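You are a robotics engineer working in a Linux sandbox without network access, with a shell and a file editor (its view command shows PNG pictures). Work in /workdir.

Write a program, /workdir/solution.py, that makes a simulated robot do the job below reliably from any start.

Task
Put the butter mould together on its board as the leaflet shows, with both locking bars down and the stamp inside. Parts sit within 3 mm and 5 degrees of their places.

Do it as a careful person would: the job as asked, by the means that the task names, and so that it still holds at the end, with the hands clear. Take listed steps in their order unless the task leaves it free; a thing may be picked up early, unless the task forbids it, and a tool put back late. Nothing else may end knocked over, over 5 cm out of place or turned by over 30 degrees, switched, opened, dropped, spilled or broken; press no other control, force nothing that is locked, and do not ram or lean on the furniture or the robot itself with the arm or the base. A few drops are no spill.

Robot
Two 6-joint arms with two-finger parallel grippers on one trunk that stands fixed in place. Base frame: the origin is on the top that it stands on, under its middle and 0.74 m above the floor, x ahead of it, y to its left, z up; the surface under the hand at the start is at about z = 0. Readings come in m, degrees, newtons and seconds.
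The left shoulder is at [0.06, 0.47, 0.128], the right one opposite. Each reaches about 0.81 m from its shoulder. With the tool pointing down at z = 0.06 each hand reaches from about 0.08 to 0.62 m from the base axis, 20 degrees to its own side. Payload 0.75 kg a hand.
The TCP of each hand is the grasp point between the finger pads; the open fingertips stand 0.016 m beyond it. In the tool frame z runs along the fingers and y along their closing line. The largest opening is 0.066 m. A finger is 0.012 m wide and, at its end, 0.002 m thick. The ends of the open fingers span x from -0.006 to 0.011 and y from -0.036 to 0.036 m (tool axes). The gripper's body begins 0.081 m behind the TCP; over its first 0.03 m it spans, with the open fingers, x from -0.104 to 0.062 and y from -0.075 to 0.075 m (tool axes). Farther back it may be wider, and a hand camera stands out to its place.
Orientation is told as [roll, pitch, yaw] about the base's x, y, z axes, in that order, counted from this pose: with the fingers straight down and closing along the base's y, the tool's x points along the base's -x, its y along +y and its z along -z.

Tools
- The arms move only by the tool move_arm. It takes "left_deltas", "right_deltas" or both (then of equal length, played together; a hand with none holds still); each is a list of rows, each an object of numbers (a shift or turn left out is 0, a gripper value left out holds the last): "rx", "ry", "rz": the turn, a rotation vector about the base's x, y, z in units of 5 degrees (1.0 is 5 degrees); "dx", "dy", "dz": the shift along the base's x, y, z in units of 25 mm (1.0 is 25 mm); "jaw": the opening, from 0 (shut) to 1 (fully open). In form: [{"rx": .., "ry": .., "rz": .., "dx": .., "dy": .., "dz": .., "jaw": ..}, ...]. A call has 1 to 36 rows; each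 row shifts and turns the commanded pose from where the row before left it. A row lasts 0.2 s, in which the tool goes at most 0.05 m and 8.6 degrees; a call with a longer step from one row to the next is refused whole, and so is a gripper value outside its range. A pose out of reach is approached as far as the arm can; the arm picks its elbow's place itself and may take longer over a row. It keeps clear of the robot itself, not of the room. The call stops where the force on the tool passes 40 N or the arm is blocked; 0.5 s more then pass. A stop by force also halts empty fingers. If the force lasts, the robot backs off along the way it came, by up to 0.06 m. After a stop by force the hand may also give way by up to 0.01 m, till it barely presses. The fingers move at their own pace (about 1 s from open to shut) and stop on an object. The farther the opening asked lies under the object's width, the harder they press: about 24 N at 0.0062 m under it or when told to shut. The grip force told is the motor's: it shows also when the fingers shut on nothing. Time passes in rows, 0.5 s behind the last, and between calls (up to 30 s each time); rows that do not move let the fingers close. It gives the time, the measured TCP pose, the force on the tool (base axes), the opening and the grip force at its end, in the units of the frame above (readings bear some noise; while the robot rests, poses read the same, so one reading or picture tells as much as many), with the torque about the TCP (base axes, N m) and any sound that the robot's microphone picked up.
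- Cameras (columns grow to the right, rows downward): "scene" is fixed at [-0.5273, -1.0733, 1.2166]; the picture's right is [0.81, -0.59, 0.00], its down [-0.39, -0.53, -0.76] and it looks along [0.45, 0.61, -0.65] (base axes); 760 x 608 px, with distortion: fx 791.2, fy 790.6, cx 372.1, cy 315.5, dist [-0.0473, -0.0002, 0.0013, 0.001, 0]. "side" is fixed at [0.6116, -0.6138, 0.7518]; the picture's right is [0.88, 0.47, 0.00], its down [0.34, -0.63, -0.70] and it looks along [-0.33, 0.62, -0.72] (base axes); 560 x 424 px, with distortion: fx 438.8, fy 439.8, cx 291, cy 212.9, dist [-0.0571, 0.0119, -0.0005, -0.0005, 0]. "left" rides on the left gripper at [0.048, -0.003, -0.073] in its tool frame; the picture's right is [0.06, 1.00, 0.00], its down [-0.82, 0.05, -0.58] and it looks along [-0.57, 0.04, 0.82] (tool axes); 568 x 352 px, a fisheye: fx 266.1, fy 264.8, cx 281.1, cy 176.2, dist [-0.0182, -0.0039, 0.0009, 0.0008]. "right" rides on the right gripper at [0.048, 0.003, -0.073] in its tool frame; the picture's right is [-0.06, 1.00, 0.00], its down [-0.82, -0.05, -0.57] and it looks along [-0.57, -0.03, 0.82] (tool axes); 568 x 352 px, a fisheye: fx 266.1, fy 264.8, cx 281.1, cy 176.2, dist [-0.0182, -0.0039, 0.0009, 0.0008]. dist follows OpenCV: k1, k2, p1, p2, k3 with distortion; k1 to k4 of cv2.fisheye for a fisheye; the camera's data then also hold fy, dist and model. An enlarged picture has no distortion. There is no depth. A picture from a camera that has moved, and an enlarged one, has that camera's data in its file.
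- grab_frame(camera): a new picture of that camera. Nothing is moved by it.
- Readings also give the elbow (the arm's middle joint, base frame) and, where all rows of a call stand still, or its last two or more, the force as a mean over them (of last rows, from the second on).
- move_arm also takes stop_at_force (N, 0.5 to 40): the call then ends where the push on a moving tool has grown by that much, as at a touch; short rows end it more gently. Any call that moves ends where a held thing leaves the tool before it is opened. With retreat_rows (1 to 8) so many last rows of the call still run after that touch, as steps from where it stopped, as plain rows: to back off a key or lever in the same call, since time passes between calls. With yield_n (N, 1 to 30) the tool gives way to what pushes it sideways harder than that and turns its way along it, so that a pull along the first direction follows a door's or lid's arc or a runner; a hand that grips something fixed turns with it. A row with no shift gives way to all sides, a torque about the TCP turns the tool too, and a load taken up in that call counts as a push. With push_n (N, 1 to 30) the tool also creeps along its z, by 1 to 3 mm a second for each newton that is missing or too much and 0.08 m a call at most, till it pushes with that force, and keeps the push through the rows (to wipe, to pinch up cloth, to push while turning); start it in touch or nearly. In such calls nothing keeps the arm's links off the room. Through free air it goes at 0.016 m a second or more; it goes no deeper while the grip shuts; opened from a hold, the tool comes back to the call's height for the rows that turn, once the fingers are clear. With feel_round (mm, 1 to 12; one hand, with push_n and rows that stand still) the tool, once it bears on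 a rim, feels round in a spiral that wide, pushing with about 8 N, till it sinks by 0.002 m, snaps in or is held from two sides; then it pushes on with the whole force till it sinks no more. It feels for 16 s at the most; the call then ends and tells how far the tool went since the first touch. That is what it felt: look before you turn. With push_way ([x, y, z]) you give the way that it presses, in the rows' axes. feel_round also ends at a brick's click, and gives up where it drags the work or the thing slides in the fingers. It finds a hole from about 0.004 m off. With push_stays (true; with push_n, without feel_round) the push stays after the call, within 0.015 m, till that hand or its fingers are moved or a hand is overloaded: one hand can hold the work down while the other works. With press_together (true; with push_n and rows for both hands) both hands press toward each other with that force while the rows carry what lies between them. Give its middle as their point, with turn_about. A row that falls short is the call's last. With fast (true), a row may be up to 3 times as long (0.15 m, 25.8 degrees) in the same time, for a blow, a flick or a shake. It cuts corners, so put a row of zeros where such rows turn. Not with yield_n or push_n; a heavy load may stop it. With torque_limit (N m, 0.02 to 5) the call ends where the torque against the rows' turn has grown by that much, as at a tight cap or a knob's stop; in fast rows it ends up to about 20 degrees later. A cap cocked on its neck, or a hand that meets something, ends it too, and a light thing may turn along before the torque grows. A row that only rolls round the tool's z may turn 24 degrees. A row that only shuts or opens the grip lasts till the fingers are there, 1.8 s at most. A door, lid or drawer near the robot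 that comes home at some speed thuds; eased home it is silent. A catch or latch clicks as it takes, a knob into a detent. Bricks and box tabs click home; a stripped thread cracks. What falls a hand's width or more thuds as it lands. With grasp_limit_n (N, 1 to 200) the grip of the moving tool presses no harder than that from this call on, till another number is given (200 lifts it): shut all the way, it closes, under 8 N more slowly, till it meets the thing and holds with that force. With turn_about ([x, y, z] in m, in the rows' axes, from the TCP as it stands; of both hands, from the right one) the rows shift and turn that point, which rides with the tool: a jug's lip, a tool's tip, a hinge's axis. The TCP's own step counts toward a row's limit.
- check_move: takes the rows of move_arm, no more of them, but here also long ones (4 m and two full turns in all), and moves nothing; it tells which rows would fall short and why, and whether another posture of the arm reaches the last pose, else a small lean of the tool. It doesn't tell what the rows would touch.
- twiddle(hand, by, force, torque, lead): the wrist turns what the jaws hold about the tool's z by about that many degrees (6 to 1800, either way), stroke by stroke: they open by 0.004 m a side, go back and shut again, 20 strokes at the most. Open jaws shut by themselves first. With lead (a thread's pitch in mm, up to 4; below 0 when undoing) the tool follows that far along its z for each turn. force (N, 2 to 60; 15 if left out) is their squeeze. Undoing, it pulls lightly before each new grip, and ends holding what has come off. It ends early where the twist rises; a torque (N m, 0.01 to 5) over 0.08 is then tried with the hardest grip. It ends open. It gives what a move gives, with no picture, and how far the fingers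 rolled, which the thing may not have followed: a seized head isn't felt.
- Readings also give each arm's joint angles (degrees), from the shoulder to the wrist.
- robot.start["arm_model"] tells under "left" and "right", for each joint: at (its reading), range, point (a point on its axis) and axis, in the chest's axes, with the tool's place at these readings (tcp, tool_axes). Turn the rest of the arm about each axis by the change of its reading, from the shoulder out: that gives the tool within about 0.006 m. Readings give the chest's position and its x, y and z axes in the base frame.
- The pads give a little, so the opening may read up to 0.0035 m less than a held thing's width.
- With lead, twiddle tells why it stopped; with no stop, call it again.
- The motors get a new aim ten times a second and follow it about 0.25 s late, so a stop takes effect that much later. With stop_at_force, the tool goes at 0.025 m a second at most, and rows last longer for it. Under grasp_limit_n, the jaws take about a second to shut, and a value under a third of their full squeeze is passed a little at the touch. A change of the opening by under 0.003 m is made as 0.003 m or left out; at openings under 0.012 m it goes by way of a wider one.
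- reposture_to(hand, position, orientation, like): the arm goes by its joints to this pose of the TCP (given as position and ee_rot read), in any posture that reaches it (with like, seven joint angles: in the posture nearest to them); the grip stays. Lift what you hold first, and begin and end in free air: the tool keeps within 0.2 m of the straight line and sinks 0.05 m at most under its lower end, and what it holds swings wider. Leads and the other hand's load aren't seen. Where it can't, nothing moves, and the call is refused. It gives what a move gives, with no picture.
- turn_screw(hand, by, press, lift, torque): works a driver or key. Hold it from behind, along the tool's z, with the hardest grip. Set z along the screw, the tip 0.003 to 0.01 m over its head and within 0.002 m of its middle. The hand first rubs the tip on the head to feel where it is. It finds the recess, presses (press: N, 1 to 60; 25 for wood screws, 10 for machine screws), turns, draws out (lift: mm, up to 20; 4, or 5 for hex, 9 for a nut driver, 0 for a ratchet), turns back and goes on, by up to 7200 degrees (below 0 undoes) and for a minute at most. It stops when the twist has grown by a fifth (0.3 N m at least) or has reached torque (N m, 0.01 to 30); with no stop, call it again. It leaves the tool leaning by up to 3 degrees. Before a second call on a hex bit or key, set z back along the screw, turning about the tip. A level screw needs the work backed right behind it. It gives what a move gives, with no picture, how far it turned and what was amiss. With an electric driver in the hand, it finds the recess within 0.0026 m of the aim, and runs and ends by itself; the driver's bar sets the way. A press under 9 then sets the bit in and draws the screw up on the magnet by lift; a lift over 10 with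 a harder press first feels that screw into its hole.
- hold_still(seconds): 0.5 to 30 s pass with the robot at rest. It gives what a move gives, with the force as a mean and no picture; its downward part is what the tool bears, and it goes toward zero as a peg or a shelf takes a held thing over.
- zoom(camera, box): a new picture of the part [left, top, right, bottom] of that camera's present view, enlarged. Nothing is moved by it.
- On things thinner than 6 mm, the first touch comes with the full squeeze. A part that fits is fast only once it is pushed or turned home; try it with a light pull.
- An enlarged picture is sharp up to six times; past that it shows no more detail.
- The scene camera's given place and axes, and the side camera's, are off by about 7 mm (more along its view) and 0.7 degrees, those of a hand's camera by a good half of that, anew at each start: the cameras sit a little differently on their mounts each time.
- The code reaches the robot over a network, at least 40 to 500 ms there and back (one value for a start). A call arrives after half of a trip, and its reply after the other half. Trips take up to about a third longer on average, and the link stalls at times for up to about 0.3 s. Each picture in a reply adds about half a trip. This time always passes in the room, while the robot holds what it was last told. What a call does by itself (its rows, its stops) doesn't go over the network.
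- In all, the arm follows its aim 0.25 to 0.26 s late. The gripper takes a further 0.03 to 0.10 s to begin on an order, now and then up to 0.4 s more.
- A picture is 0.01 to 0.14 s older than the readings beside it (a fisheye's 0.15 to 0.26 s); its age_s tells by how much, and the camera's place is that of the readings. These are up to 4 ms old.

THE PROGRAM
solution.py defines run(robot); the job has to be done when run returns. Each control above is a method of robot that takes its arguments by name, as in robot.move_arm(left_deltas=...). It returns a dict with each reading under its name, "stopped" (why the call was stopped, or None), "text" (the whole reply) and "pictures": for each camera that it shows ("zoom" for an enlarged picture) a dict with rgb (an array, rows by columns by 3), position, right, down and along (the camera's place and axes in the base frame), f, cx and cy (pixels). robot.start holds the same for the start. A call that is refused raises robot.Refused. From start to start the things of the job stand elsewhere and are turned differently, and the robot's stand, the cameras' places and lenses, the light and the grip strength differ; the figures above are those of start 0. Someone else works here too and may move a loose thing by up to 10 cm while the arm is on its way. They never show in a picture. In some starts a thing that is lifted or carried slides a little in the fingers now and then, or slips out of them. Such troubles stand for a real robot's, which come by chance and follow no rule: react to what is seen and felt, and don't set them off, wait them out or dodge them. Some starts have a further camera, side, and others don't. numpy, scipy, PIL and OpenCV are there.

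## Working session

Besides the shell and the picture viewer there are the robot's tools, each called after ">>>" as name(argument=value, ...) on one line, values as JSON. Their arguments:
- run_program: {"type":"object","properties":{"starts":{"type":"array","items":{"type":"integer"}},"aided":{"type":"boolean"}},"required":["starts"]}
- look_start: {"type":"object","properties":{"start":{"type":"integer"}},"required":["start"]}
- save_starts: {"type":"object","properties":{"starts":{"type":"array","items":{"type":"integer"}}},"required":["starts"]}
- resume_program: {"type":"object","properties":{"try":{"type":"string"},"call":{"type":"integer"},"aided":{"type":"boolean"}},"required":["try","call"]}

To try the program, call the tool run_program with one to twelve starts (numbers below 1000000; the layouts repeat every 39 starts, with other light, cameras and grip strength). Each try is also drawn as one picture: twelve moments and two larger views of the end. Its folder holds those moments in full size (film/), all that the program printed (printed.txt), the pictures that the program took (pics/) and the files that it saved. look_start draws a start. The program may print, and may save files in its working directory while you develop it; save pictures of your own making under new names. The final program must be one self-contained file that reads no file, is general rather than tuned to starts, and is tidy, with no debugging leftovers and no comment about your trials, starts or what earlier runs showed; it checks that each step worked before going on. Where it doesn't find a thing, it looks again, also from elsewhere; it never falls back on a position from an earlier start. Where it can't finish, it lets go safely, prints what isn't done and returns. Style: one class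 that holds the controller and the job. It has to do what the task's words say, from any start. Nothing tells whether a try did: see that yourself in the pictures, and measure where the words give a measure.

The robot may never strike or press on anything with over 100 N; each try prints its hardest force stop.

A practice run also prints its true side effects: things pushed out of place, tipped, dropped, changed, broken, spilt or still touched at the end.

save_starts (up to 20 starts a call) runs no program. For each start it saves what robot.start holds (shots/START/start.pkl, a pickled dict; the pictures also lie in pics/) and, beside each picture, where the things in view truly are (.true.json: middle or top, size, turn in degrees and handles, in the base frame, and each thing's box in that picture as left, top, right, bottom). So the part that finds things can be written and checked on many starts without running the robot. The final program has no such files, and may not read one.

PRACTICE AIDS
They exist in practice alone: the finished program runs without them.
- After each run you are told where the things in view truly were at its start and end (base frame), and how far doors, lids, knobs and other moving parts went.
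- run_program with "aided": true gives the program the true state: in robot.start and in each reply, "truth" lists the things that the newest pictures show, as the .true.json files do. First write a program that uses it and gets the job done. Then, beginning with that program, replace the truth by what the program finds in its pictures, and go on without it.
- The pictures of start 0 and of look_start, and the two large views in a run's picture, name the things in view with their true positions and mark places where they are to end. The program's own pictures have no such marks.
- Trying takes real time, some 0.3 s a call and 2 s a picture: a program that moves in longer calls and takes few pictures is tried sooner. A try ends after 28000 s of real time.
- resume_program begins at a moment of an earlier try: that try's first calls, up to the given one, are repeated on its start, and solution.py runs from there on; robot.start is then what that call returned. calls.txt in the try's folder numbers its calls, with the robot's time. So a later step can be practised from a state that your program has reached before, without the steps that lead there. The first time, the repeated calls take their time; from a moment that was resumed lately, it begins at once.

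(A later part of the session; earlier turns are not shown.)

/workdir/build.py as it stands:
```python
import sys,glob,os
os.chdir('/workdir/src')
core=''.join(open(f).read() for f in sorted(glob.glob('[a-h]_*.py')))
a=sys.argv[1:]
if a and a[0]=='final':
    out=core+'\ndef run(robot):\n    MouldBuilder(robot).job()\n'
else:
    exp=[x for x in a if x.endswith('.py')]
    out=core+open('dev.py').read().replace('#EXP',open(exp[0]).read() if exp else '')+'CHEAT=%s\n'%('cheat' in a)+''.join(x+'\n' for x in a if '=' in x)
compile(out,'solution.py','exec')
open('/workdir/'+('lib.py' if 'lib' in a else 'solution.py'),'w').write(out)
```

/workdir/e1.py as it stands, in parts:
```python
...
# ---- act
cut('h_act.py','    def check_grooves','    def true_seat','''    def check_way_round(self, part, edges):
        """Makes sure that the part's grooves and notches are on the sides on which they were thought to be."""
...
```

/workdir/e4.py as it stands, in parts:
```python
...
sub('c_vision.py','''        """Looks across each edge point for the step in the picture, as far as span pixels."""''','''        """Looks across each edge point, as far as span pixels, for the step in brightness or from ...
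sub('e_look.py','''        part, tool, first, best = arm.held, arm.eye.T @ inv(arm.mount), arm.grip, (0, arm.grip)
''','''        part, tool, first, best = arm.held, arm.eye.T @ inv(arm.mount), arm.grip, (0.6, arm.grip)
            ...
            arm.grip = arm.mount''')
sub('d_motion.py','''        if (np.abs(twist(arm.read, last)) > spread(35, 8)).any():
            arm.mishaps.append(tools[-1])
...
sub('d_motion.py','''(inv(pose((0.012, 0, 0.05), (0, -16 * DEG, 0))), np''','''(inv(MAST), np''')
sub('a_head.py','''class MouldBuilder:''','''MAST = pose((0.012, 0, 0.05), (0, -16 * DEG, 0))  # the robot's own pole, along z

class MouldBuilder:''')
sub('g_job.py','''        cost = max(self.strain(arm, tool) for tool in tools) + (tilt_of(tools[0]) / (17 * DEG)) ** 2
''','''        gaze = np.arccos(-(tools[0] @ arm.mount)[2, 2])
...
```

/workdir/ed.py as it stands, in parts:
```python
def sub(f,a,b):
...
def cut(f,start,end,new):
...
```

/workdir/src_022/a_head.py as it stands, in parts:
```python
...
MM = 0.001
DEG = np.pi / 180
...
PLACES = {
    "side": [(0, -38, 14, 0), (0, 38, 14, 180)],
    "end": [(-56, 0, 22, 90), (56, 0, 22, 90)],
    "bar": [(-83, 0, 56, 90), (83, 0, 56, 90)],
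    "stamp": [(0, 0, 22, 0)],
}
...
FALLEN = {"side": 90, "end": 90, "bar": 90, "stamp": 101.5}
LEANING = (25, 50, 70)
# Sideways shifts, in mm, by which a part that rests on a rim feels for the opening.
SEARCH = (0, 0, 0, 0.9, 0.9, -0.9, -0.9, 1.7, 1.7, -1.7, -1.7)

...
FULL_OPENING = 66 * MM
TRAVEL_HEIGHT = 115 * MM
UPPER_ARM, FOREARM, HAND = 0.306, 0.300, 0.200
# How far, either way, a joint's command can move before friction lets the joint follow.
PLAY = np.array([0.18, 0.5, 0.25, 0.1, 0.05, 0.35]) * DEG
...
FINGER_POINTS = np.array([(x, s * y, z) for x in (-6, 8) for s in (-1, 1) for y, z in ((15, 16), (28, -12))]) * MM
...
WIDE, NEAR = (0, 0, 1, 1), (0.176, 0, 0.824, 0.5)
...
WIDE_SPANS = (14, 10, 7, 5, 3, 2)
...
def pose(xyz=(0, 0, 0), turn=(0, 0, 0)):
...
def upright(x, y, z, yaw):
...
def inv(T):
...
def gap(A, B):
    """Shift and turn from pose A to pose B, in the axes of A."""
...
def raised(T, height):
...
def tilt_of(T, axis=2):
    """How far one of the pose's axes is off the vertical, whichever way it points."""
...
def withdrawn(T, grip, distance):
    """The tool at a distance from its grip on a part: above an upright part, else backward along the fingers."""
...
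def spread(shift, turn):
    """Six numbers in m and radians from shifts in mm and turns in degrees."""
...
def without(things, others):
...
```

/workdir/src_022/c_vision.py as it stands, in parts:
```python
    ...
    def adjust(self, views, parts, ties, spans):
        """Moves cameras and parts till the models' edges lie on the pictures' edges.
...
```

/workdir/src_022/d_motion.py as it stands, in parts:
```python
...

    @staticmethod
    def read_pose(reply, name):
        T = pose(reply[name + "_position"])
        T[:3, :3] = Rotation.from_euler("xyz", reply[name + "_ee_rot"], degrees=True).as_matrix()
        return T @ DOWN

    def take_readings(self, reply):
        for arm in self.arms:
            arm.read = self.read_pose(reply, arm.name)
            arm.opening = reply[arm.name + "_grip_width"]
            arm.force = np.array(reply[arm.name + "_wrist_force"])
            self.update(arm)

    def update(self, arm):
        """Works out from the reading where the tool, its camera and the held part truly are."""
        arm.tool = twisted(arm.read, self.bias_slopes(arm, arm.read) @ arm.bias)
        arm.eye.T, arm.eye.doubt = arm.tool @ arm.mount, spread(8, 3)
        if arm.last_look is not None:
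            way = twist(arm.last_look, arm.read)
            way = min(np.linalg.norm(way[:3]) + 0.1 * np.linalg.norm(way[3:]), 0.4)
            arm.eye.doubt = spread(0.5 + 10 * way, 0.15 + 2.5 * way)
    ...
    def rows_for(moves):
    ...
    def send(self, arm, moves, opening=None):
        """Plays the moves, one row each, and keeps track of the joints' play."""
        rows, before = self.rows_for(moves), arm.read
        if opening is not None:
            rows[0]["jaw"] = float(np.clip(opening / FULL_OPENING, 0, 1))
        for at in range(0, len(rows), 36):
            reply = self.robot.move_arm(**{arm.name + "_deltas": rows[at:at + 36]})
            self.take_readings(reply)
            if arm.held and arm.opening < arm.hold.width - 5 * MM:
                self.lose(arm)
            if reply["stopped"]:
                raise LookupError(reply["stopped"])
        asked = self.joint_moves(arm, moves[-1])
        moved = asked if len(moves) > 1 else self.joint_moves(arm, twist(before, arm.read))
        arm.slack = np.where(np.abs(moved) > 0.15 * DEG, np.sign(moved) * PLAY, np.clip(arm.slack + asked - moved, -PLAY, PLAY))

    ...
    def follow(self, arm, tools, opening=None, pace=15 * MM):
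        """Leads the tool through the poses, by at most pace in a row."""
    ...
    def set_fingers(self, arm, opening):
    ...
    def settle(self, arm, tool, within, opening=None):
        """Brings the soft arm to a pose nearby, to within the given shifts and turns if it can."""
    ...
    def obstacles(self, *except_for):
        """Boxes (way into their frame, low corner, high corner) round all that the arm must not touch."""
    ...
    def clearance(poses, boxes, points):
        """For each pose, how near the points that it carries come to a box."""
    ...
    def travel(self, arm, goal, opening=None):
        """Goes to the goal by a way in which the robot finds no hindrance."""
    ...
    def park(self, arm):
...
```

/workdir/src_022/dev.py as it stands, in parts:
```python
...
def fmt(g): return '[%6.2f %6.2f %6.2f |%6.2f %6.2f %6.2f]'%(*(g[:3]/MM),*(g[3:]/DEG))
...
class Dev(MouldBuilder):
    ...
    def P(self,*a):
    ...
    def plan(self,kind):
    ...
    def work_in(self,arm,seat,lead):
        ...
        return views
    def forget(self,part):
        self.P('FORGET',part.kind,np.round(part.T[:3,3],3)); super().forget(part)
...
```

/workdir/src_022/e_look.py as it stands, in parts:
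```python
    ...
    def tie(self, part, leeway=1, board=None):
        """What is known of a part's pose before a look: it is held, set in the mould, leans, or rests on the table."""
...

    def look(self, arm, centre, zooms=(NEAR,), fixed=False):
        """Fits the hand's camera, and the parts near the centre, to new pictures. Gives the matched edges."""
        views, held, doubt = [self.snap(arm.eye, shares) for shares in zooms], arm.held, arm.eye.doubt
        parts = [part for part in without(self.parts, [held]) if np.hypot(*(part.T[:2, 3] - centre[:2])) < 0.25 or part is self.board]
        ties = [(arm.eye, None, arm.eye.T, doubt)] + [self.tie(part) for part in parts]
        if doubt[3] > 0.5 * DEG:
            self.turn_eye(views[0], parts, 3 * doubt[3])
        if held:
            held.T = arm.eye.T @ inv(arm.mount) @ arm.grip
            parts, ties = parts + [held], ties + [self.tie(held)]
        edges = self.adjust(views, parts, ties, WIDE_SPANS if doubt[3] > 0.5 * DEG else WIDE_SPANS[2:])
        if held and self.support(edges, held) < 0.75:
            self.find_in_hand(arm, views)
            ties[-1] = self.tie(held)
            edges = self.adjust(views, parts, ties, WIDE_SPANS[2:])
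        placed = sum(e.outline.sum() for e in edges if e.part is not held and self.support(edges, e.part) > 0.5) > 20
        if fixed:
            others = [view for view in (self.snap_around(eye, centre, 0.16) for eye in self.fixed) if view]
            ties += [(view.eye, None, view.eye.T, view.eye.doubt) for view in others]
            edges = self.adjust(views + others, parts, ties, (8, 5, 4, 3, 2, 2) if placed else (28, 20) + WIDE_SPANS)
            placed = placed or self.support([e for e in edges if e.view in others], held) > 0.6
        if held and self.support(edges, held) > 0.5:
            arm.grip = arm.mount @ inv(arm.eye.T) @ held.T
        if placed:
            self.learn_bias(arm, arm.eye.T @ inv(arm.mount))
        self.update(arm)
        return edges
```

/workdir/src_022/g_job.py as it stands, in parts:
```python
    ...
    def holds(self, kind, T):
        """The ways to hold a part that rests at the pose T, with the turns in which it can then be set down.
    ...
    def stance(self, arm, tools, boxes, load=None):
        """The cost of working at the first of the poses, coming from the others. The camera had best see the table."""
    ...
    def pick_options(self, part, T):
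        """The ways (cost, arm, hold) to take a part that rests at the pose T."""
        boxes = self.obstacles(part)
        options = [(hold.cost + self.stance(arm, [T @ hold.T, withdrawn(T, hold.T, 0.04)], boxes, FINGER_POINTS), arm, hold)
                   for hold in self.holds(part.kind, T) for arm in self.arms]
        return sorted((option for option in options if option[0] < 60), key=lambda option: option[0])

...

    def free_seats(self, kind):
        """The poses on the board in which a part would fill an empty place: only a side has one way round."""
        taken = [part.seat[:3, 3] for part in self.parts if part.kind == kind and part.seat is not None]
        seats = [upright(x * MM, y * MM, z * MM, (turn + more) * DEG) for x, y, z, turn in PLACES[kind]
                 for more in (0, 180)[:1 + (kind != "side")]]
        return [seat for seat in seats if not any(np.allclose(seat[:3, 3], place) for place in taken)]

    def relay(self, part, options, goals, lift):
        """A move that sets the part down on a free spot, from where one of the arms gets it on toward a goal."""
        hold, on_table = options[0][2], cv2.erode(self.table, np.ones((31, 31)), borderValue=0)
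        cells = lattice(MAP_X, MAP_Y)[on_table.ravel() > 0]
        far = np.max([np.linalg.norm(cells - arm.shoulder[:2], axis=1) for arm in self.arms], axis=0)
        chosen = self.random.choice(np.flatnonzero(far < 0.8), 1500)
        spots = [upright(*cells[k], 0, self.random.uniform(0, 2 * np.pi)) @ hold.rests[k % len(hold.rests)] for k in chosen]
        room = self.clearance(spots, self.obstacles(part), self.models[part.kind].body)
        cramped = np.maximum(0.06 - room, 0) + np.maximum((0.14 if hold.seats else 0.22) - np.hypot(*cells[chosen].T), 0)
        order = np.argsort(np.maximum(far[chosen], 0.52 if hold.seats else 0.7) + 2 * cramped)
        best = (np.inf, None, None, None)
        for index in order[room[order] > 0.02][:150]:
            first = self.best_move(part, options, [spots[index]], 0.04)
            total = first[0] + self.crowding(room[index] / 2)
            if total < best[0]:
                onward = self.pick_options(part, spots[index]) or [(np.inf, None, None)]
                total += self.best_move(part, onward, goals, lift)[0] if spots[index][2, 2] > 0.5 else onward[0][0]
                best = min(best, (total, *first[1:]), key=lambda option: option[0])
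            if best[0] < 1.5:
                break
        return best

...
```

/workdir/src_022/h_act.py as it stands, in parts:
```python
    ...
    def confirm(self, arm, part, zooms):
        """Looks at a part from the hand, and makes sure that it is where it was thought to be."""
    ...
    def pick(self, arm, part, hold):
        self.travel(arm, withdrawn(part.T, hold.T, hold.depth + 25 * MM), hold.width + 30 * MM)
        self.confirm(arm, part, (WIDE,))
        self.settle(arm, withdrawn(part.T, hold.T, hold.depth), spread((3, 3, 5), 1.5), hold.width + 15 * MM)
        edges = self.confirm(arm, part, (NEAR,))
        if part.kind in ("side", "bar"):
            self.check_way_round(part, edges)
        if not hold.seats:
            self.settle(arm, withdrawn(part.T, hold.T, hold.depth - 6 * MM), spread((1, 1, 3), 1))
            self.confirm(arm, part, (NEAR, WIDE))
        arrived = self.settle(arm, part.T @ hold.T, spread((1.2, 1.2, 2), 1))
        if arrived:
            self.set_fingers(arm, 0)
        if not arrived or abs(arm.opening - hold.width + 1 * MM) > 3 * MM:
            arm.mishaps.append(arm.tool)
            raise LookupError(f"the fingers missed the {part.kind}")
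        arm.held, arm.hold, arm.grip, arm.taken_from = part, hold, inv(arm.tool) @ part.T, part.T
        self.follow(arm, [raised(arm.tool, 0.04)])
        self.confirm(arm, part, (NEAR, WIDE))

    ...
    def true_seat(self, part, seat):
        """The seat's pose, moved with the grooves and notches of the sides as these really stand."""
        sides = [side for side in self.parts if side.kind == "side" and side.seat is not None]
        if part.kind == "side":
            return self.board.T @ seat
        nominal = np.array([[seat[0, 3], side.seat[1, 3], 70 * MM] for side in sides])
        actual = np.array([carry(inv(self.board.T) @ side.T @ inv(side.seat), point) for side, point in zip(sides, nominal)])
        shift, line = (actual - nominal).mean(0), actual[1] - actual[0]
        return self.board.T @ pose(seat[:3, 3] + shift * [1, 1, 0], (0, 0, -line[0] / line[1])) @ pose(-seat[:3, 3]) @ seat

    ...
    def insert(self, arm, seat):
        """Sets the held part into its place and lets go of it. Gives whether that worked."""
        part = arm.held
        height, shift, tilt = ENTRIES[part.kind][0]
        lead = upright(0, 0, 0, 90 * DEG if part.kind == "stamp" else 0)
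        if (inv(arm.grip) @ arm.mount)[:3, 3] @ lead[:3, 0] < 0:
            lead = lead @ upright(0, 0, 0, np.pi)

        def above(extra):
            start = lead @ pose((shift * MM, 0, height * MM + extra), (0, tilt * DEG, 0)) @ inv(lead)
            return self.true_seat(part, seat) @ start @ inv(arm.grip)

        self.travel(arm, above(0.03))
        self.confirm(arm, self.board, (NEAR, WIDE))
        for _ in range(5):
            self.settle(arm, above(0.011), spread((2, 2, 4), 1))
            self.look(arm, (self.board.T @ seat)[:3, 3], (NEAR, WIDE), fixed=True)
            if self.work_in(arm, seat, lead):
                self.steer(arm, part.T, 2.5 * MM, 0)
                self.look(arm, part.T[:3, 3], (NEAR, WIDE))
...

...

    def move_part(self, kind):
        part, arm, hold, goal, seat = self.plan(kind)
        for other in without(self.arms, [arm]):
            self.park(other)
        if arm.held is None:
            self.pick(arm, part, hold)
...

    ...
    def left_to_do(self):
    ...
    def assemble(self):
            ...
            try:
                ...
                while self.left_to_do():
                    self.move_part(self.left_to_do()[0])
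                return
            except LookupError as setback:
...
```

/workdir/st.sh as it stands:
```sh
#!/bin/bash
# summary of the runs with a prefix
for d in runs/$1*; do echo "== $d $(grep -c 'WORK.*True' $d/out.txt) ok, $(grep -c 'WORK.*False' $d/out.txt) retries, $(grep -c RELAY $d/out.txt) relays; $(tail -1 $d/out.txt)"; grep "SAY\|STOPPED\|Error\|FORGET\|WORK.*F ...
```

```bash
cd /workdir && ./st.sh 021 6 | head -70; grep -n "WORK" runs/021_start102/out.txt
```

```text
== runs/021_start100 7 ok, 0 retries, 9 relays;  693 1364 END sim 832.400 robot wall 1139.204
 323  600 FORGET bar [ 0.342 -0.037  0.129]
 323  600   STOPPED the bar slipped out of the fingers stopped in row 8 (right hand): the held thing left the tool; the commanded pose is now the measured one
 323  600 SAY Looking again: the bar slipped out of the fingers.
 387  771 FORGET bar [ 0.274 -0.163  0.179]
 387  771   STOPPED the bar slipped out of the fingers stopped in row 8 (right hand): the held thing left the tool; the commanded pose is now the measured one
 387  771 SAY Looking again: the bar slipped out of the fingers.
== runs/021_start101 7 ok, 0 retries, 5 relays;  603 1216 END sim 794.100 robot wall 1066.636
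 124  310 FORGET end [ 0.282 -0.236  0.124]
 124  310   STOPPED the end slipped out of the fingers stopped in row 10 (right hand): the held thing left the tool; the commanded pose is now the measured one
 124  310 SAY Looking again: the end slipped out of the fingers.
 253  553 FORGET end [0.289 0.018 0.142]
 253  553   STOPPED the end slipped out of the fingers stopped in row 18 (left hand): the held thing left the tool; the commanded pose is now the measured one
 253  553 SAY Looking again: the end slipped out of the fingers.
== runs/021_start102 7 ok, 1 retries, 1 relays;  483  993 END sim 570.400 robot wall 840.910
 215  461 SAY Looking again: the right arm finds no way.
 285  585 WORK bar False calls 35
== runs/021_start104 7 ok, 0 retries, 0 relays;  425  718 END sim 368.300 robot wall 594.037
  68  185 FORGET board [ 0.185 -0.031  0.   ]
  68  185 SAY Looking again: the board is not where it was.
 349  577 FORGET stamp [0.356 0.06  0.   ]
 349  577 SAY Looking again: the stamp is not where it was.
== runs/021_start105 7 ok, 0 retries, 0 relays;  375  706 END sim 401.100 robot wall 597.199
== runs/021_start106 7 ok, 0 retries, 2 relays;  454  768 END sim 433.100 robot wall 666.564
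== runs/021_start107 7 ok, 0 retries, 0 relays;  420  674 END sim 354.900 robot wall 568.299
 348  563 FORGET stamp [ 0.5    0.111 -0.   ]
 348  563 SAY Looking again: the stamp is not where it was.
== runs/021_start108 7 ok, 0 retries, 0 relays;  362  601 END sim 331.900 robot wall 499.921
== runs/021_start109 7 ok, 0 retries, 2 relays;  451  782 END sim 443.900 robot wall 682.736
== runs/021_start110 7 ok, 0 retries, 0 relays;  411  764 END sim 424.900 robot wall 647.543
  76  211 FORGET board [ 0.242 -0.054 -0.   ]
  76  211 SAY Looking again: the board is not where it was.
== runs/021_start111 9 ok, 0 retries, 0 relays;  493  852 END sim 464.000 robot wall 728.775
 336  570 FORGET stamp [0.329 0.166 0.123]
 336  570   STOPPED the stamp slipped out of the fingers stopped in row 5 (left hand): the held thing left the tool; the commanded pose is now the measured one
 336  570 SAY Looking again: the stamp slipped out of the fingers.
== runs/021_start46 5 ok, 1 retries, 16 relays;  606 1619 END sim 924.700 robot wall 1135.301
 355  727 WORK bar False calls 50
 393  796 FORGET bar [ 0.226 -0.384  0.   ]
 393  796 SAY Looking again: the bar is not where it was.
 447  904 SAY Looking again: the right arm finds no way.
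 461  949 SAY Looking again: the right arm finds no way.
 474 1015 SAY Looking again: the right arm finds no way.
28:  49  190 WORK side True calls 15
60:  95  262 WORK side True calls 17
104: 152  354 WORK end True calls 28
145: 205  444 WORK end True calls 25
200: 285  585 WORK bar False calls 35
240: 325  670 WORK bar True calls 31
290: 415  878 WORK bar True calls 25
333: 472  974 WORK stamp True calls 27
```

```bash
cd /workdir && sed -n 146,290p runs/021_start102/out.txt | cut -c1-190; grep -n "WORK\|RELEASE\|SAY" runs/021_start111/out.txt | tail -8
```

```text
 208  449   look r 2 d [ -0.26   0.27  -0.47 |  0.20  -0.09   0.13] grip [  0.10   0.35  -0.37 |  0.48  -0.10   0.07] en0.87 bo0.98 ba0.98 si0.97 si0.82 en*0.97
 208  449 RELEASE [  0.61   0.68  -0.11 |  0.51   0.24   0.24] [-0.6 -2.   5.4] board [204.6  25.1]
 213  456   look r 2 d [  0.26  -0.31   0.51 | -0.12  -0.04  -0.03]  en0.91 bo0.99 en0.96 ba0.98 si0.99 si0.98
 213  457 PLAN bar right lean 0>0 up [-0.  0.  1.] [ 0.  0. 25.] from [ 0.146 -0.217] to [ 0.211 -0.058  0.056] 
 215  461 SAY Looking again: the right arm finds no way.
 226  483 SCAN sssllrrxxx lost [] bo(204,25,-85) ba(341,-27,104) st(490,259,45) ba(145,-217,89)
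 226  484 PLAN bar right lean 0>0 up [ 0. -0.  1.] [ 0.  0. 25.] from [ 0.341 -0.027] to [ 0.211 -0.058  0.056] 
 229  491   look r 1 d [ -3.41   1.83  -2.67 | -0.20  -0.14  -0.12]  en0.00 bo1.00 ba1.00 si0.95 si0.93
 231  494   look r 1 d [ -0.01  -0.12  -0.02 | -0.07   0.08   0.00]  en0.08 bo0.95 ba1.00 si0.93
 240  505   look r 2 d [  0.03  -0.05   0.40 | -0.01   0.03  -0.00] grip [ -0.19  -2.06  -0.07 |  0.16   0.12  -0.16] en0.96 bo0.95 si0.96 ba*0.99 si0.98
 244  515   look r 2 d [ -0.19   1.04  -0.01 |  0.39   0.08   0.04] grip [ -0.28   0.05  -1.78 | -0.03   0.63   0.09] en0.82 bo1.00 en0.92 si0.99 ba1.00 si0.95 ba*0.88
 250  525   look r 4 d [ -0.21  -0.01  -0.09 | -0.03  -0.11   0.10] grip [ -0.11  -0.46  -0.79 | -0.80  -0.21  -0.03] en1.00 bo1.00 en0.99 si0.98 ba1.00 si0.97 ba*0.98
 250  525    step bar to 17 [  2.01  -0.37  30.50 |  0.40   7.03   0.48] load 0.0 
 251  528    step bar to 17 [  0.58  -0.15  23.67 |  0.19   6.22  -0.20] load 0.0 
 252  529    step bar to 17 [  0.90   0.14  20.95 |  0.28   6.22  -0.11] load -0.2 
 253  530    step bar to 17 [  0.64  -0.41  18.84 |  0.38   6.23  -0.12] load -0.1 
 254  531    step bar to 17 [  0.37   0.10  17.04 |  0.38   6.23  -0.12] load 0.5 
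 254  531    step bar to 15 [  0.37   0.10  17.04 |  0.38   6.23  -0.12] load 0.5 
 255  533    step bar to 15 [  0.62  -0.15  14.06 |  0.18   6.32  -0.12] load 0.3 
 255  533    step bar to 12 [  0.62  -0.15  14.06 |  0.18   6.32  -0.12] load 0.3 
 256  534    step bar to 12 [  0.64   0.06  12.56 | -0.00   6.02  -0.11] load 0.6 
 257  535    step bar to 12 [ -0.79   1.08  11.24 |  0.20   5.94  -0.11] load -0.4 
 257  535    step bar to 9.500 [ -0.79   1.08  11.24 |  0.20   5.94  -0.11] load -0.4 
 258  537    step bar to 9.500 [  0.14  -0.05   9.23 |  0.12   5.64  -0.11] load -0.6 
 258  537    step bar to 7.500 [  0.14  -0.05   9.23 |  0.12   5.64  -0.11] load -0.6 
 259  538    step bar to 7.500 [ -0.05   0.04   8.12 |  0.04   5.34  -0.20] load -0.7 
 260  540    step bar to 7.500 [ -0.05   0.03   7.82 |  0.04   5.34  -0.20] load 0.9 
 261  542    step bar to 7.500 [ -0.33   0.50   6.91 |  0.14   5.35  -0.20] load -0.3 
 262  543    step bar to 7.500 [ -0.22   0.59   6.70 |  0.14   5.34  -0.21] load 0.1 
 262  543    step bar to 4.500 [ -0.22   0.59   6.70 |  0.14   5.34  -0.21] load 0.1 
 263  545    step bar to 4.500 [  1.08   0.97   5.13 |  0.29   4.38  -0.09] load 1.5 
 264  547    step bar to 4.500 [ -0.78   0.74   5.04 |  0.30   4.38  -0.29] load 2.3 
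 264  547    step bar to 0 [ -0.78   0.74   5.04 |  0.30   4.38  -0.29] load 2.3 
 265  549    step bar to 0 [ -1.02   0.56   5.38 |  0.04   1.94  -0.34] load 3.6 
 266  550   look r 1 d [ -0.51   0.01  -0.62 | -0.19   0.12   0.11] grip [  0.82   0.48   1.10 |  0.75  -1.86  -0.07] en0.96 bo0.76 si1.00 ba1.00 si0.86 ba*1.00
 267  552    step bar to 0 [  0.38  -0.01   5.35 | -0.22   3.67  -0.19] load 4.0 stuck 1
 268  554    step bar to 0 [  0.46  -0.28   5.14 | -0.12   3.67  -0.19] load 3.7 stuck 2
 269  556    step bar to 0 [ -0.11  -0.63   4.97 | -0.32   3.76  -0.19] load 5.5 stuck 3
 270  558    step bar to 0 [  0.03  -0.90   4.28 | -0.43   3.86  -0.10] load 0.9 stuck 4
 271  559    step bar to 0 [  1.41  -0.51   3.69 | -0.40   1.52   0.23] load 3.9 
 272  561   look r 1 d [  0.03  -0.11   0.57 | -0.12  -0.04   0.05] grip [  1.40   0.24   2.22 | -0.15  -1.68  -0.31] en0.92 bo0.94 si0.95 ba1.00 si0.81 ba*0.76
 273  563    step bar to 0 [  1.01  -0.29   6.52 | -0.02   3.04   0.01] load 4.3 stuck 1
 274  565    step bar to 0 [  1.01  -0.33   6.53 | -0.12   3.04   0.10] load 6.7 stuck 2
 275  566    step bar to 0 [  0.94  -0.32   6.53 | -0.12   2.94   0.10] load 7.6 stuck 3
 276  568    step bar to 0 [  1.36  -0.08   6.46 | -0.42   2.94   0.29] load 4.9 stuck 4
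 277  570   look r 1 d [  0.10   0.01   0.21 | -0.03  -0.04   0.02] grip [  0.07  -0.01  -0.03 | -0.02  -0.24  -0.01] en0.96 bo0.92 si0.97 ba1.00 si1.00 ba*0.77
 278  572    step bar to 0 [  1.07   0.23   6.63 | -0.46   3.22  -0.05] load 4.4 stuck 5
 279  573    step bar to 0 [  0.56   0.30   6.60 | -0.17   3.23  -0.03] load 6.5 stuck 6
 280  575    step bar to 0 [  0.21   0.17   6.56 |  0.15   3.05  -0.11] load 8.1 stuck 7
 281  577    step bar to 0 [  0.11   0.18   6.56 |  0.15   3.05  -0.11] load 6.6 stuck 8
 282  578   look r 1 d [ -0.03   0.03  -0.19 | -0.06  -0.01   0.01] grip [  0.04  -0.01  -0.02 | -0.00  -0.19   0.00] en0.96 bo0.75 si0.92 ba0.95 si0.80 ba*0.76
 283  581    step bar to 0 [  0.87  -0.04   6.28 |  0.01   3.24  -0.01] load 5.4 stuck 9
 284  583    step bar to 0 [  0.67  -0.02   6.38 |  0.02   3.24  -0.11] load 6.1 stuck 10
 285  585    step bar to 0 [  0.50  -0.02   6.45 |  0.22   3.15  -0.10] load 8.9 stuck 11
 285  585 WORK bar False calls 35
 294  607   look r 4 d [ -0.12   0.46   0.63 |  0.44  -0.07  -0.14] grip [ -0.18  -0.48  -1.97 | -0.24  -2.68   0.37] en1.00 bo1.00 en0.97 si0.98 ba1.00 si0.96 ba*0.99
 294  607    step bar to 17 [ -1.00  -1.36  27.80 | -0.48   9.43   0.07] load 0.0 
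 295  609    step bar to 17 [  2.15  -1.58  22.73 | -0.61   7.31   1.19] load 0.0 
 296  611    step bar to 17 [  2.42  -0.43  20.52 | -0.31   6.24   0.72] load 0.6 
 297  613    step bar to 17 [  2.22  -0.13  17.55 |  0.05   5.73  -0.06] load 0.0 
 298  615    step bar to 17 [  1.11   0.17  16.75 |  0.05   5.73  -0.16] load -0.1 
 298  615    step bar to 15 [  1.11   0.17  16.75 |  0.05   5.73  -0.16] load -0.1 
 299  616    step bar to 15 [  0.89   0.03  14.45 | -0.04   5.73  -0.27] load 1.1 
 299  616    step bar to 12 [  0.89   0.03  14.45 | -0.04   5.73  -0.27] load 1.1 
 300  618    step bar to 12 [  0.07   0.13  13.04 |  0.06   5.74  -0.16] load 0.7 
 301  620    step bar to 12 [ -0.22   0.39  11.73 |  0.16   5.75  -0.16] load -0.1 
 301  620    step bar to 9.500 [ -0.22   0.39  11.73 |  0.16   5.75  -0.16] load -0.1 
 302  622    step bar to 9.500 [ -0.42   0.17  10.36 | -0.14   5.64  -0.08] load 1.2 
 303  625    step bar to 9.500 [ -0.39   0.20   8.83 | -0.03   5.55  -0.07] load -0.3 
 304  627    step bar to 9.500 [  0.07   0.03   8.63 | -0.12   5.35  -0.18] load 0.6 
 304  627    step bar to 7.500 [  0.07   0.03   8.63 | -0.12   5.35  -0.18] load 0.6 
 305  630    step bar to 7.500 [  1.06   0.11   7.38 |  0.01   4.86  -0.06] load 0.2 
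 305  630    step bar to 4.500 [  1.06   0.11   7.38 |  0.01   4.86  -0.06] load 0.2 
 306  632    step bar to 4.500 [  0.02  -0.13   6.36 |  0.13   4.57  -0.25] load 1.7 
 307  634    step bar to 4.500 [ -2.20   0.14   6.07 |  0.04   4.57  -0.36] load 4.5 
 308  636   look r 1 d [ -0.51  -0.20   0.01 | -0.05   0.09  -0.02] grip [  0.09   0.21   0.07 |  0.40  -0.06   0.07] en0.96 bo0.98 si0.53 ba0.95 si0.40 ba*0.99
 309  638    step bar to 4.500 [ -1.87  -0.00   6.08 | -0.30   4.54  -0.24] load 4.8 stuck 1
 310  640    step bar to 4.500 [ -1.92  -0.25   6.00 | -0.40   4.63  -0.45] load 4.5 stuck 2
 311  642    step bar to 4.500 [ -1.93  -0.29   5.91 | -0.50   4.63  -0.46] load 5.1 stuck 3
 312  644    step bar to 4.500 [ -0.28  -0.09   6.12 | -0.60   4.62  -0.37] load 2.6 stuck 4
 313  646    step bar to 4.500 [  0.64   0.07   5.38 | -0.50   4.34   0.15] load 4.3 
 314  648   look r 1 d [  0.18  -0.15  -0.07 | -0.10  -0.08   0.00] grip [  0.45   0.01   0.22 |  0.01  -1.19  -0.06] en0.92 bo0.97 si1.00 ba0.89 si1.00 ba*0.99
 315  650    step bar to 4.500 [  0.90   0.49   5.32 |  0.01   5.43  -0.13] load 3.7 stuck 1
 316  652    step bar to 4.500 [  0.22   0.45   5.20 |  0.21   5.34  -0.10] load 5.6 stuck 2
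 317  653    step bar to 4.500 [ -0.36   0.40   5.37 |  0.42   5.25  -0.08] load 6.9 stuck 3
 318  655    step bar to 4.500 [ -0.48   0.27   5.38 |  0.31   5.25   0.01] load 5.9 stuck 4
 319  657   look r 1 d [ -0.09   0.01  -0.02 | -0.00   0.02   0.01] grip [  0.13  -0.03  -0.01 | -0.00  -0.51  -0.03] en0.88 bo0.98 si0.52 ba1.00 si0.47 ba*0.98
 320  660    step bar to 4.500 [ -1.43   0.08   5.29 |  0.08   5.83   0.33] load 4.8 stuck 5
 321  662    step bar to 4.500 [ -1.38  -0.95   4.91 | -0.20   5.72   0.20] load 4.9 stuck 6
 322  664    step bar to 4.500 [ -1.09  -0.78   4.48 |  0.01   5.52   0.12] load 5.0 stuck 7
 323  666    step bar to 4.500 [ -0.29   0.41   4.24 | -0.50   5.80   0.16] load 2.2 stuck 8
 323  666    step bar to 0 [ -0.29   0.41   4.24 | -0.50   5.80   0.16] load 2.2 
 324  668    step bar to 0 [  0.34   1.16   2.88 | -0.28   3.66   0.31] load 1.8 
 325  670    step bar to 0 [  0.13   1.04   0.96 | -0.22   1.12   0.23] load 3.1 
 325  670 WORK bar True calls 31
 328  677   look r 2 d [ -0.13  -0.04  -0.28 | -0.12   0.04  -0.02] grip [ -0.32  -0.01  -0.05 |  0.04   0.81  -0.02] en0.96 bo0.98 si1.00 ba0.95 si1.00 ba*0.97 en0.96
 328  677 RELEASE [ -0.27  -0.76   0.25 |  0.21  -0.07  -0.07] [0.2 0.  5.8] board [205.1  23. ]
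 333  691   look r 2 d [  0.33   0.18   0.62 |  0.04  -0.01  -0.06]  en0.97 bo1.00 en0.91 ba0.99 si1.00 ba0.88 si0.94
 333  719 PLAN bar right lean 0>0 up [-0. -0.  1.] [ 0.  0. 25.] from [ 0.146 -0.217] to [ 0.332 -0.008  0.   ] RELAY
 336  741   look r 1 d [  3.54   1.16  -1.39 | -0.36  -0.57   0.16]  bo1.00 si0.42 ba1.00
 338  744   look r 1 d [ -0.31   0.05   0.38 | -0.01   0.05   0.01]  bo0.42 ba1.00
 344  752   look r 2 d [  0.18  -0.11   0.21 | -0.06  -0.02  -0.07] grip [  0.15   0.95  -0.66 | -0.13   0.48   0.57] ba*0.99 bo1.00
 350  770   look r 4 d [ -2.82  -1.80  -0.62 |  0.30   0.57  -0.05] grip [  0.03  -0.06   0.03 |  0.13  -0.13   0.04] bo0.96 ba0.97 si1.00 si0.96 ba*0.99 en0.98 en0.94
 356  780   look r 4 d [ -0.21  -0.13   0.78 | -0.02  -0.06   0.07] grip [ -0.00   0.09   0.07 |  0.23   0.07   0.03] bo0.97 ba0.98 si0.99 ba*0.97 en1.00 en0.90 si0.95
 363  791 SETDOWN [0.005 0.002 1.   ] low 0.1 [-1.2 -2.6  2.8]
 368  798   look r 2 d [  0.37   0.10   0.50 |  0.02   0.09  -0.07]  bo0.98 ba0.93 ba1.00 si0.98 en0.96 si1.00
 368  798 PLAN bar left lean 8>8 up [-0.  0.  1.] [ 0.  0. 25.] from [ 0.334 -0.007] to [0.197 0.105 0.056] 
 373  808   look l 1 d [ -4.47   1.51  -3.18 | -0.56   0.14   0.42]  en1.00 bo1.00 ba0.08 si0.85 ba1.00 si1.00
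 375  811   look l 1 d [ -0.25   0.28  -0.45 |  0.07   0.01  -0.05]  bo0.62 ba0.42 ba1.00
 380  818   look l 2 d [ -0.10  -0.05   0.40 |  0.01   0.07   0.00] grip [ -0.35  -0.31  -1.10 |  0.36  -0.54   0.33] bo0.82 ba0.42 ba*0.99 en0.42 si0.00 si0.75
 384  827   look l 2 d [ -0.14  -1.06   0.16 | -0.47  -0.06  -0.17] grip [ -0.12   0.05   0.18 | -0.05   0.40  -0.02] en0.97 bo1.00 en1.00 ba0.98 si0.98 si0.98 ba*0.86
 390  836   look l 4 d [  0.19  -0.13   0.48 |  0.02   0.19  -0.18] grip [  0.07  -0.13   0.09 | -0.35  -0.12   0.03] bo0.99 en0.94 ba1.00 si0.97 si0.96 ba*0.95 en0.96
 390  836    step bar to 17 [  2.44  -0.44  31.45 |  0.83   6.39  -0.03] load 0.0 
 391  838    step bar to 17 [  0.56   1.09  30.06 |  0.94   6.40  -0.55] load 0.0 
 392  839    step bar to 17 [ -0.17   2.09  26.42 |  0.82   6.19  -0.14] load 0.2 
 393  841    step bar to 17 [ -0.59   1.93  22.00 |  0.61   6.28   0.38] load 0.0 
 394  842    step bar to 17 [ -0.22   0.12  19.29 |  0.41   6.28   0.50] load -0.6 
 395  843    step bar to 17 [  0.07  -0.03  18.08 |  0.32   6.28   0.32] load -0.3 
 396  844    step bar to 17 [  1.10   0.03  16.37 |  0.13   6.28   0.15] load 0.3 
 396  844    step bar to 15 [  1.10   0.03  16.37 |  0.13   6.28   0.15] load 0.3 
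 397  845    step bar to 15 [  1.11   0.09  15.86 |  0.04   6.28   0.07] load -0.2 
 397  845    step bar to 12 [  1.11   0.09  15.86 |  0.04   6.28   0.07] load -0.2 
 398  846    step bar to 12 [  1.15   0.31  13.36 |  0.05   6.28  -0.14] load 0.2 
 399  848    step bar to 12 [  0.57   0.98  12.27 |  0.06   6.38  -0.34] load 0.9 
 400  849    step bar to 12 [ -0.48   1.23  11.67 |  0.17   6.28  -0.86] load -0.2 
 400  849    step bar to 9.500 [ -0.48   1.23  11.67 |  0.17   6.28  -0.86] load -0.2 
 401  851    step bar to 9.500 [ -0.40   0.03  10.01 |  0.04   5.78  -0.45] load -0.6 
 402  853    step bar to 9.500 [ -0.42  -0.30   9.47 |  0.02   5.48  -0.15] load 0.0 
 403  855    step bar to 9.500 [  0.12  -0.78   8.69 | -0.00   4.70  -0.05] load 0.1 
 403  855    step bar to 7.500 [  0.12  -0.78   8.69 | -0.00   4.70  -0.05] load 0.1 
 404  857    step bar to 7.500 [ -0.82  -0.68   8.52 |  0.09   5.08   0.63] load -0.2 
 405  858    step bar to 7.500 [ -0.46  -0.54   7.32 |  0.20   4.98   0.21] load -0.5 
 406  860    step bar to 7.500 [ -0.36  -0.65   7.12 |  0.20   4.98   0.21] load -0.1 
 407  862    step bar to 7.500 [ -0.05  -0.96   5.80 | -0.00   4.88   0.24] load -0.9 
 408  863    step bar to 7.500 [  0.04  -1.11   5.69 | -0.10   4.88   0.26] load -0.4 
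 408  863    step bar to 4.500 [  0.04  -1.11   5.69 | -0.10   4.88   0.26] load -0.4 
 409  865    step bar to 4.500 [  1.38  -0.89   4.65 | -0.29   4.59  -0.01] load -0.4 
 410  867    step bar to 4.500 [  1.45  -0.60   4.34 | -0.29   4.49  -0.11] load -0.3 
 411  870    step bar to 4.500 [  0.85  -0.12   3.79 | -0.41   4.01  -0.10] load -0.8 
 412  872    step bar to 4.500 [  0.15   0.27   3.58 | -0.32   3.81  -0.11] load -2.1 
 412  872    step bar to 0 [  0.15   0.27   3.58 | -0.32   3.81  -0.11] load -2.1 
 413  874    step bar to 0 [ -0.35  -0.19   1.48 | -0.09   1.45  -0.25] load -0.2 
 414  876    step bar to 0 [  0.28   0.59   0.71 |  0.08   0.46  -0.28] load 1.4 
 415  878    step bar to 0 [  0.14   0.84   0.30 |  0.17   0.36  -0.39] load 7.0 
 415  878 WORK bar True calls 25
223: 310  534 WORK bar True calls 28
225: 313  539 RELEASE [  0.76   0.04  -0.08 | -0.26   0.20   0.34] [-0.1 -1.  12.4] board [267.2  38.2]
233: 336  570 SAY Looking again: the stamp slipped out of the fingers.
275: 397  677 WORK stamp True calls 28
317: 441  766 WORK stamp True calls 33
357: 482  836 WORK stamp True calls 31
359: 485  840 RELEASE [  0.10  -1.95  -0.33 | -0.32   0.12   0.04] [-1.   1.5  9.7] board [266.8  38.8]
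361: 490  847 SAY The mould is put together.
```

```bash
cd /workdir && cat > p1.py <<'EOF'
from ed import *
# 1 padding
sub('d_motion.py','''        """Plays the moves, one row each, and keeps track of the joints' play."""
        rows, before = self.rows_for(moves), arm.read
''','''        """Plays the moves, one row each, lets the arm come to rest, and keeps track of the joints' play."""
        rows, before = self.rows_for([*moves, *np.zeros((2, 6))]), arm.read
''')
# 2 approach pose
sub('g_job.py','''        boxes = self.obstacles(part)
        options = [(hold.cost + self.stance(arm, [T @ hold.T, withdrawn(T, hold.T, 0.04)], boxes, FINGER_POINTS), arm, hold)
                   for hold in self.holds(part.kind, T) for arm in self.arms]
''','''        boxes, options = self.obstacles(part), []
        for hold, arm in itertools.product(self.holds(part.kind, T), self.arms):
            tools = [T @ hold.T, withdrawn(T, hold.T, 0.04 if hold.seats else hold.depth + APPROACH)]
            options.append((hold.cost + self.stance(arm, tools, boxes, FINGER_POINTS), arm, hold))
''')
sub('h_act.py','hold.depth + 25 * MM','hold.depth + APPROACH')
sub('a_head.py','TRAVEL_HEIGHT = 115 * MM\n','TRAVEL_HEIGHT = 115 * MM\nAPPROACH = 25 * MM  # how far behind the close look at a part the hand takes its first one\n')
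# 3 find in hand only in free air
sub('e_look.py','''        if held and self.support(edges, held) < 0.75:
''','''        if held and self.support(edges, held) < 0.75 and self.clearance([held.T], self.obstacles(held), self.models[held.kind].body) > 3 * MM:
''')
# 4 leaning sides
sub('a_head.py','LEANING = (25, 50, 70)\n','LEANING = (25, 50, 70)\nJAMMED = 10.3 * DEG  # the lean at which a side wedges in its slot\n')
sub('e_look.py','''    def look(self, arm,''','''    def find_lean(self, side, views):
        """Tries whether a side that does not fit the pictures has wedged aslant in its slot, or has come free."""
        seat, best = self.own_seat(side), (0.75, side.seat, side.T)
        for way in (0, -1, 1):
            side.seat = seat @ pose((0, 0.7 * MM * way, 1.4 * MM * abs(way)), (JAMMED * way, 0, 0))
            side.T = self.board.T @ side.seat
            support = self.support(self.adjust(views, [side], [self.tie(side)], WIDE_SPANS[2:]), side, 60)
            best = max(best, (support, side.seat, side.T), key=lambda fit: fit[0])
        _, side.seat, side.T = best

    def look(self, arm,''')
sub('e_look.py','''        if held and self.support(edges, held) > 0.5:
''','''        for side in self.seated("side"):
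            if side in parts and self.support(edges, side) < 0.6:
                self.find_lean(side, views)
        if held and self.support(edges, held) > 0.5:
''')
cut('g_job.py','    def free_seats','    def relay','''    @staticmethod
    def seats(kind):
        """The poses on the board in which a part fills one of its places: only a side has one way round."""
        return [upright(x * MM, y * MM, z * MM, (turn + more) * DEG) for x, y, z, turn in PLACES[kind]
                for more in (0, 180)[:1 + (kind != "side")]]

    def seated(self, kind):
        return [part for part in self.parts if part.kind == kind and part.seat is not None]

    def own_seat(self, part):
        return min(self.seats(part.kind), key=lambda seat: np.abs(seat - part.seat).sum())

    def free_seats(self, kind):
        return [seat for seat in self.seats(kind)
                if all(np.linalg.norm((seat - part.seat)[:3, 3]) > 0.01 for part in self.seated(kind))]

    def wedged(self):
        return [side for side in self.seated("side") if tilt_of(side.seat) > JAMMED / 2]

''')
sub('h_act.py','''        sides = [side for side in self.parts if side.kind == "side" and side.seat is not None]
''','''        sides = self.seated("side")
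''')
sub('h_act.py','''            if self.work_in(arm, seat, lead):
''','''            if self.wedged():
                break
            if self.work_in(arm, seat, lead):
''')
sub('h_act.py','''    def move_part(self, kind):
        part, arm, hold, goal, seat = self.plan(kind)
        for other in without(self.arms, [arm]):
            self.park(other)
''','''    def straighten(self, side):
        """Closes the fingers loosely round a side that has wedged aslant, so that it stands up again."""
        seat = self.own_seat(side)
        options = self.pick_options(side, self.board.T @ seat)
        if not options:
            raise RuntimeError("no arm can straighten a side")
        _, arm, hold = options[0]
        self.park(*without(self.arms, [arm]))
        self.travel(arm, withdrawn(self.board.T @ seat, hold.T, hold.depth + APPROACH), hold.width + 30 * MM)
        for depth in (hold.depth, 0):
            self.confirm(arm, self.board, (NEAR, WIDE))
            self.settle(arm, withdrawn(self.board.T @ seat, hold.T, depth), spread((1.2, 1.2, 3), 1))
        for play in (1, 18):
            self.set_fingers(arm, hold.width + play * MM)
        self.follow(arm, [raised(arm.tool, 0.05)])
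        self.confirm(arm, self.board, (NEAR, WIDE))
        if side in self.wedged():
            arm.mishaps.append(self.board.T @ seat @ hold.T)
            raise LookupError("a side still stands aslant")

    def move_part(self, kind):
        part, arm, hold, goal, seat = self.plan(kind)
        self.park(*without(self.arms, [arm]))
''')
sub('h_act.py','''                    self.move_part(self.left_to_do()[0])
''','''                    if self.wedged() and not any(arm.held for arm in self.arms):
                        self.straighten(self.wedged()[0])
                    else:
                        self.move_part(self.left_to_do()[0])
''')
sub('dev.py','''    def forget(self,part):''','''    def find_lean(self,side,views):
        a=tilt_of(side.seat); super().find_lean(side,views)
        if abs(a-tilt_of(side.seat))>.01: self.P('LEAN',tilt_of(side.seat)/DEG,fmt(gap(self.board.T@self.own_seat(side),side.T)))
    def straighten(self,side):
        self.P('STRAIGHTEN'); super().straighten(side)
    def forget(self,part):''')
EOF
python3 p1.py; cat src/dev_exp6.py | head -60; sed -i 's/"SAY\\|STOPPED/"LEAN\\|STRAIGHTEN\\|SAY\\|STOPPED/' st.sh; cat st.sh
```

```text
def topple(self,kind):
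    part,arm,hold,goal,seat=self.plan(kind)
    for other in without(self.arms,[arm]): self.park(other)
    T=part.T
    if kind=='stamp':
        opts=[o for o in self.pick_options(part,part.T) if abs(o[2].T[0,1])>0.99]; _,arm,hold=opts[0]
        for other in without(self.arms,[arm]): self.park(other)
        self.pick(arm,part,hold)
        Gs=[raised(self.grounded(kind,T@pose(turn=(sg*66*DEG,0,0))),0.004) for sg in (1,-1)]
        G=min(Gs,key=lambda G:self.stance(arm,[G@inv(arm.grip)],self.obstacles(part)))
        self.travel(arm,raised(G,0.03)@inv(arm.grip)); self.follow(arm,[G@inv(arm.grip)])
        arm.held=None; self.set_fingers(arm,0.066)
        self.follow(arm,[arm.tool@pose((0,0,-0.06))]); self.follow(arm,[raised(arm.tool,0.04)])
    else:
        sg=self.random.choice([-1,1]) if not TOWARD else min((-1,1),key=lambda s:self.clearance([T@pose((0,s*0.04,0))],self.obstacles(part),self.models[kind].body)[0])
        H=self.models[kind].size[2]; up=H-GRIP_HEIGHT[kind]*MM+0.016-0.007
        at=lambda y,z: part.T@pose((0,sg*y,z))@hold.T
        self.travel(arm,at(-0.02,up+0.04),0.0); self.confirm(arm,part,(WIDE,))
        self.settle(arm,at(-0.02,up),spread(2,2))
        self.follow(arm,[at(0.012,up)],pace=0.006); self.follow(arm,[raised(arm.tool,0.05)],0.04)
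    self.P('TOPPLE',kind)
    part.T=T; self.forget(part)
    return part
TOWARD=False
def job(self):
    for arm in self.arms: self.find_mount(arm)
    self.survey()
    start=int(os.getcwd().split('start')[-1].split('_')[0])
    kinds=KINDS[start%len(KINDS):]+KINDS[:start%len(KINDS)]
    for kind in kinds:
        part=None
        for _ in range(6):
            try:
                self.draw_back(); self.survey()
                if part is None:
                    part=topple(self,kind); raise LookupError('toppled')
                while part.T[2,2]<0.99 or any(a.held for a in self.arms):
                    self.only=part; self.move_part(kind); self.only=None
                self.P('RIGHTED',kind); break
            except LookupError as e: self.only=None; print('Looking again',e)
            except RuntimeError as e: self.only=None; print('Giving up',e); break
        if any(a.held for a in self.arms) or self.lost: return
_plan=Dev.plan
def plan(self,kind):
    o=[p for p in self.parts if p.kind==kind and getattr(self,'only',None) and p is not self.only]
    for p in o: p.seat=pose((9,9,9))
    try: return _plan(self,kind)
    finally:
        for p in o: p.seat=None
Dev.job=job; Dev.plan=plan
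KINDS=['side','end','bar']
#!/bin/bash
# summary of the runs with a prefix
for d in runs/$1*; do echo "== $d $(grep -c 'WORK.*True' $d/out.txt) ok, $(grep -c 'WORK.*False' $d/out.txt) retries, $(grep -c RELAY $d/out.txt) relays; $(tail -1 $d/out.txt)"; grep "LEAN\|STRAIGHTEN\|SAY\|STOPPED\|Error\|FORGET\|WORK.*False" $d/out.txt | grep -v "put together"| cut -c1-170 | head -${2:-8}; done
```

```bash
cd /workdir && cat > src/dev_exp8.py <<'EOF'
_mp=Dev.move_part
def move_part(self,kind):
    _mp(self,kind)
    start=int(os.getcwd().split('start')[-1].split('_')[0])
    n=sum(p.seat is not None for p in self.parts)
    if n==2+start%3 and not getattr(self,'pushed',0):
        self.pushed=1
        opts=[(o,s) for s in self.seated('side') for o in self.pick_options(s,s.T)[:1]]
        (c,arm,hold),side=min(opts,key=lambda x:x[0][0])
        self.park(*without(self.arms,[arm]))
        sg=np.sign((inv(self.board.T)@side.T)[1,3])*np.sign((inv(self.board.T)@side.T)[1,1])
        at=lambda y,z: side.T@pose((0,sg*y,z))@hold.T
        up=0.06-0.041+0.016-0.008
        self.travel(arm,at(-0.02,up+0.04),0.0); self.confirm(arm,self.board,(WIDE,))
        self.settle(arm,at(-0.02,up),spread(2,2)); T=at(0.002,up); U=at(-0.02,up)
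        self.follow(arm,[T],pace=0.004); self.P('PUSH',arm.force); self.follow(arm,[U]); self.follow(arm,[raised(arm.tool,0.06)],0.04)
        self.confirm(arm,self.board,(NEAR,WIDE))
        self.P('PUSHED',len(self.wedged()))
    if n==5: raise RuntimeError('enough')
Dev.move_part=move_part
EOF
python3 build.py dev_exp8.py "SETBACKS=6"
```

```text
(no output)
```

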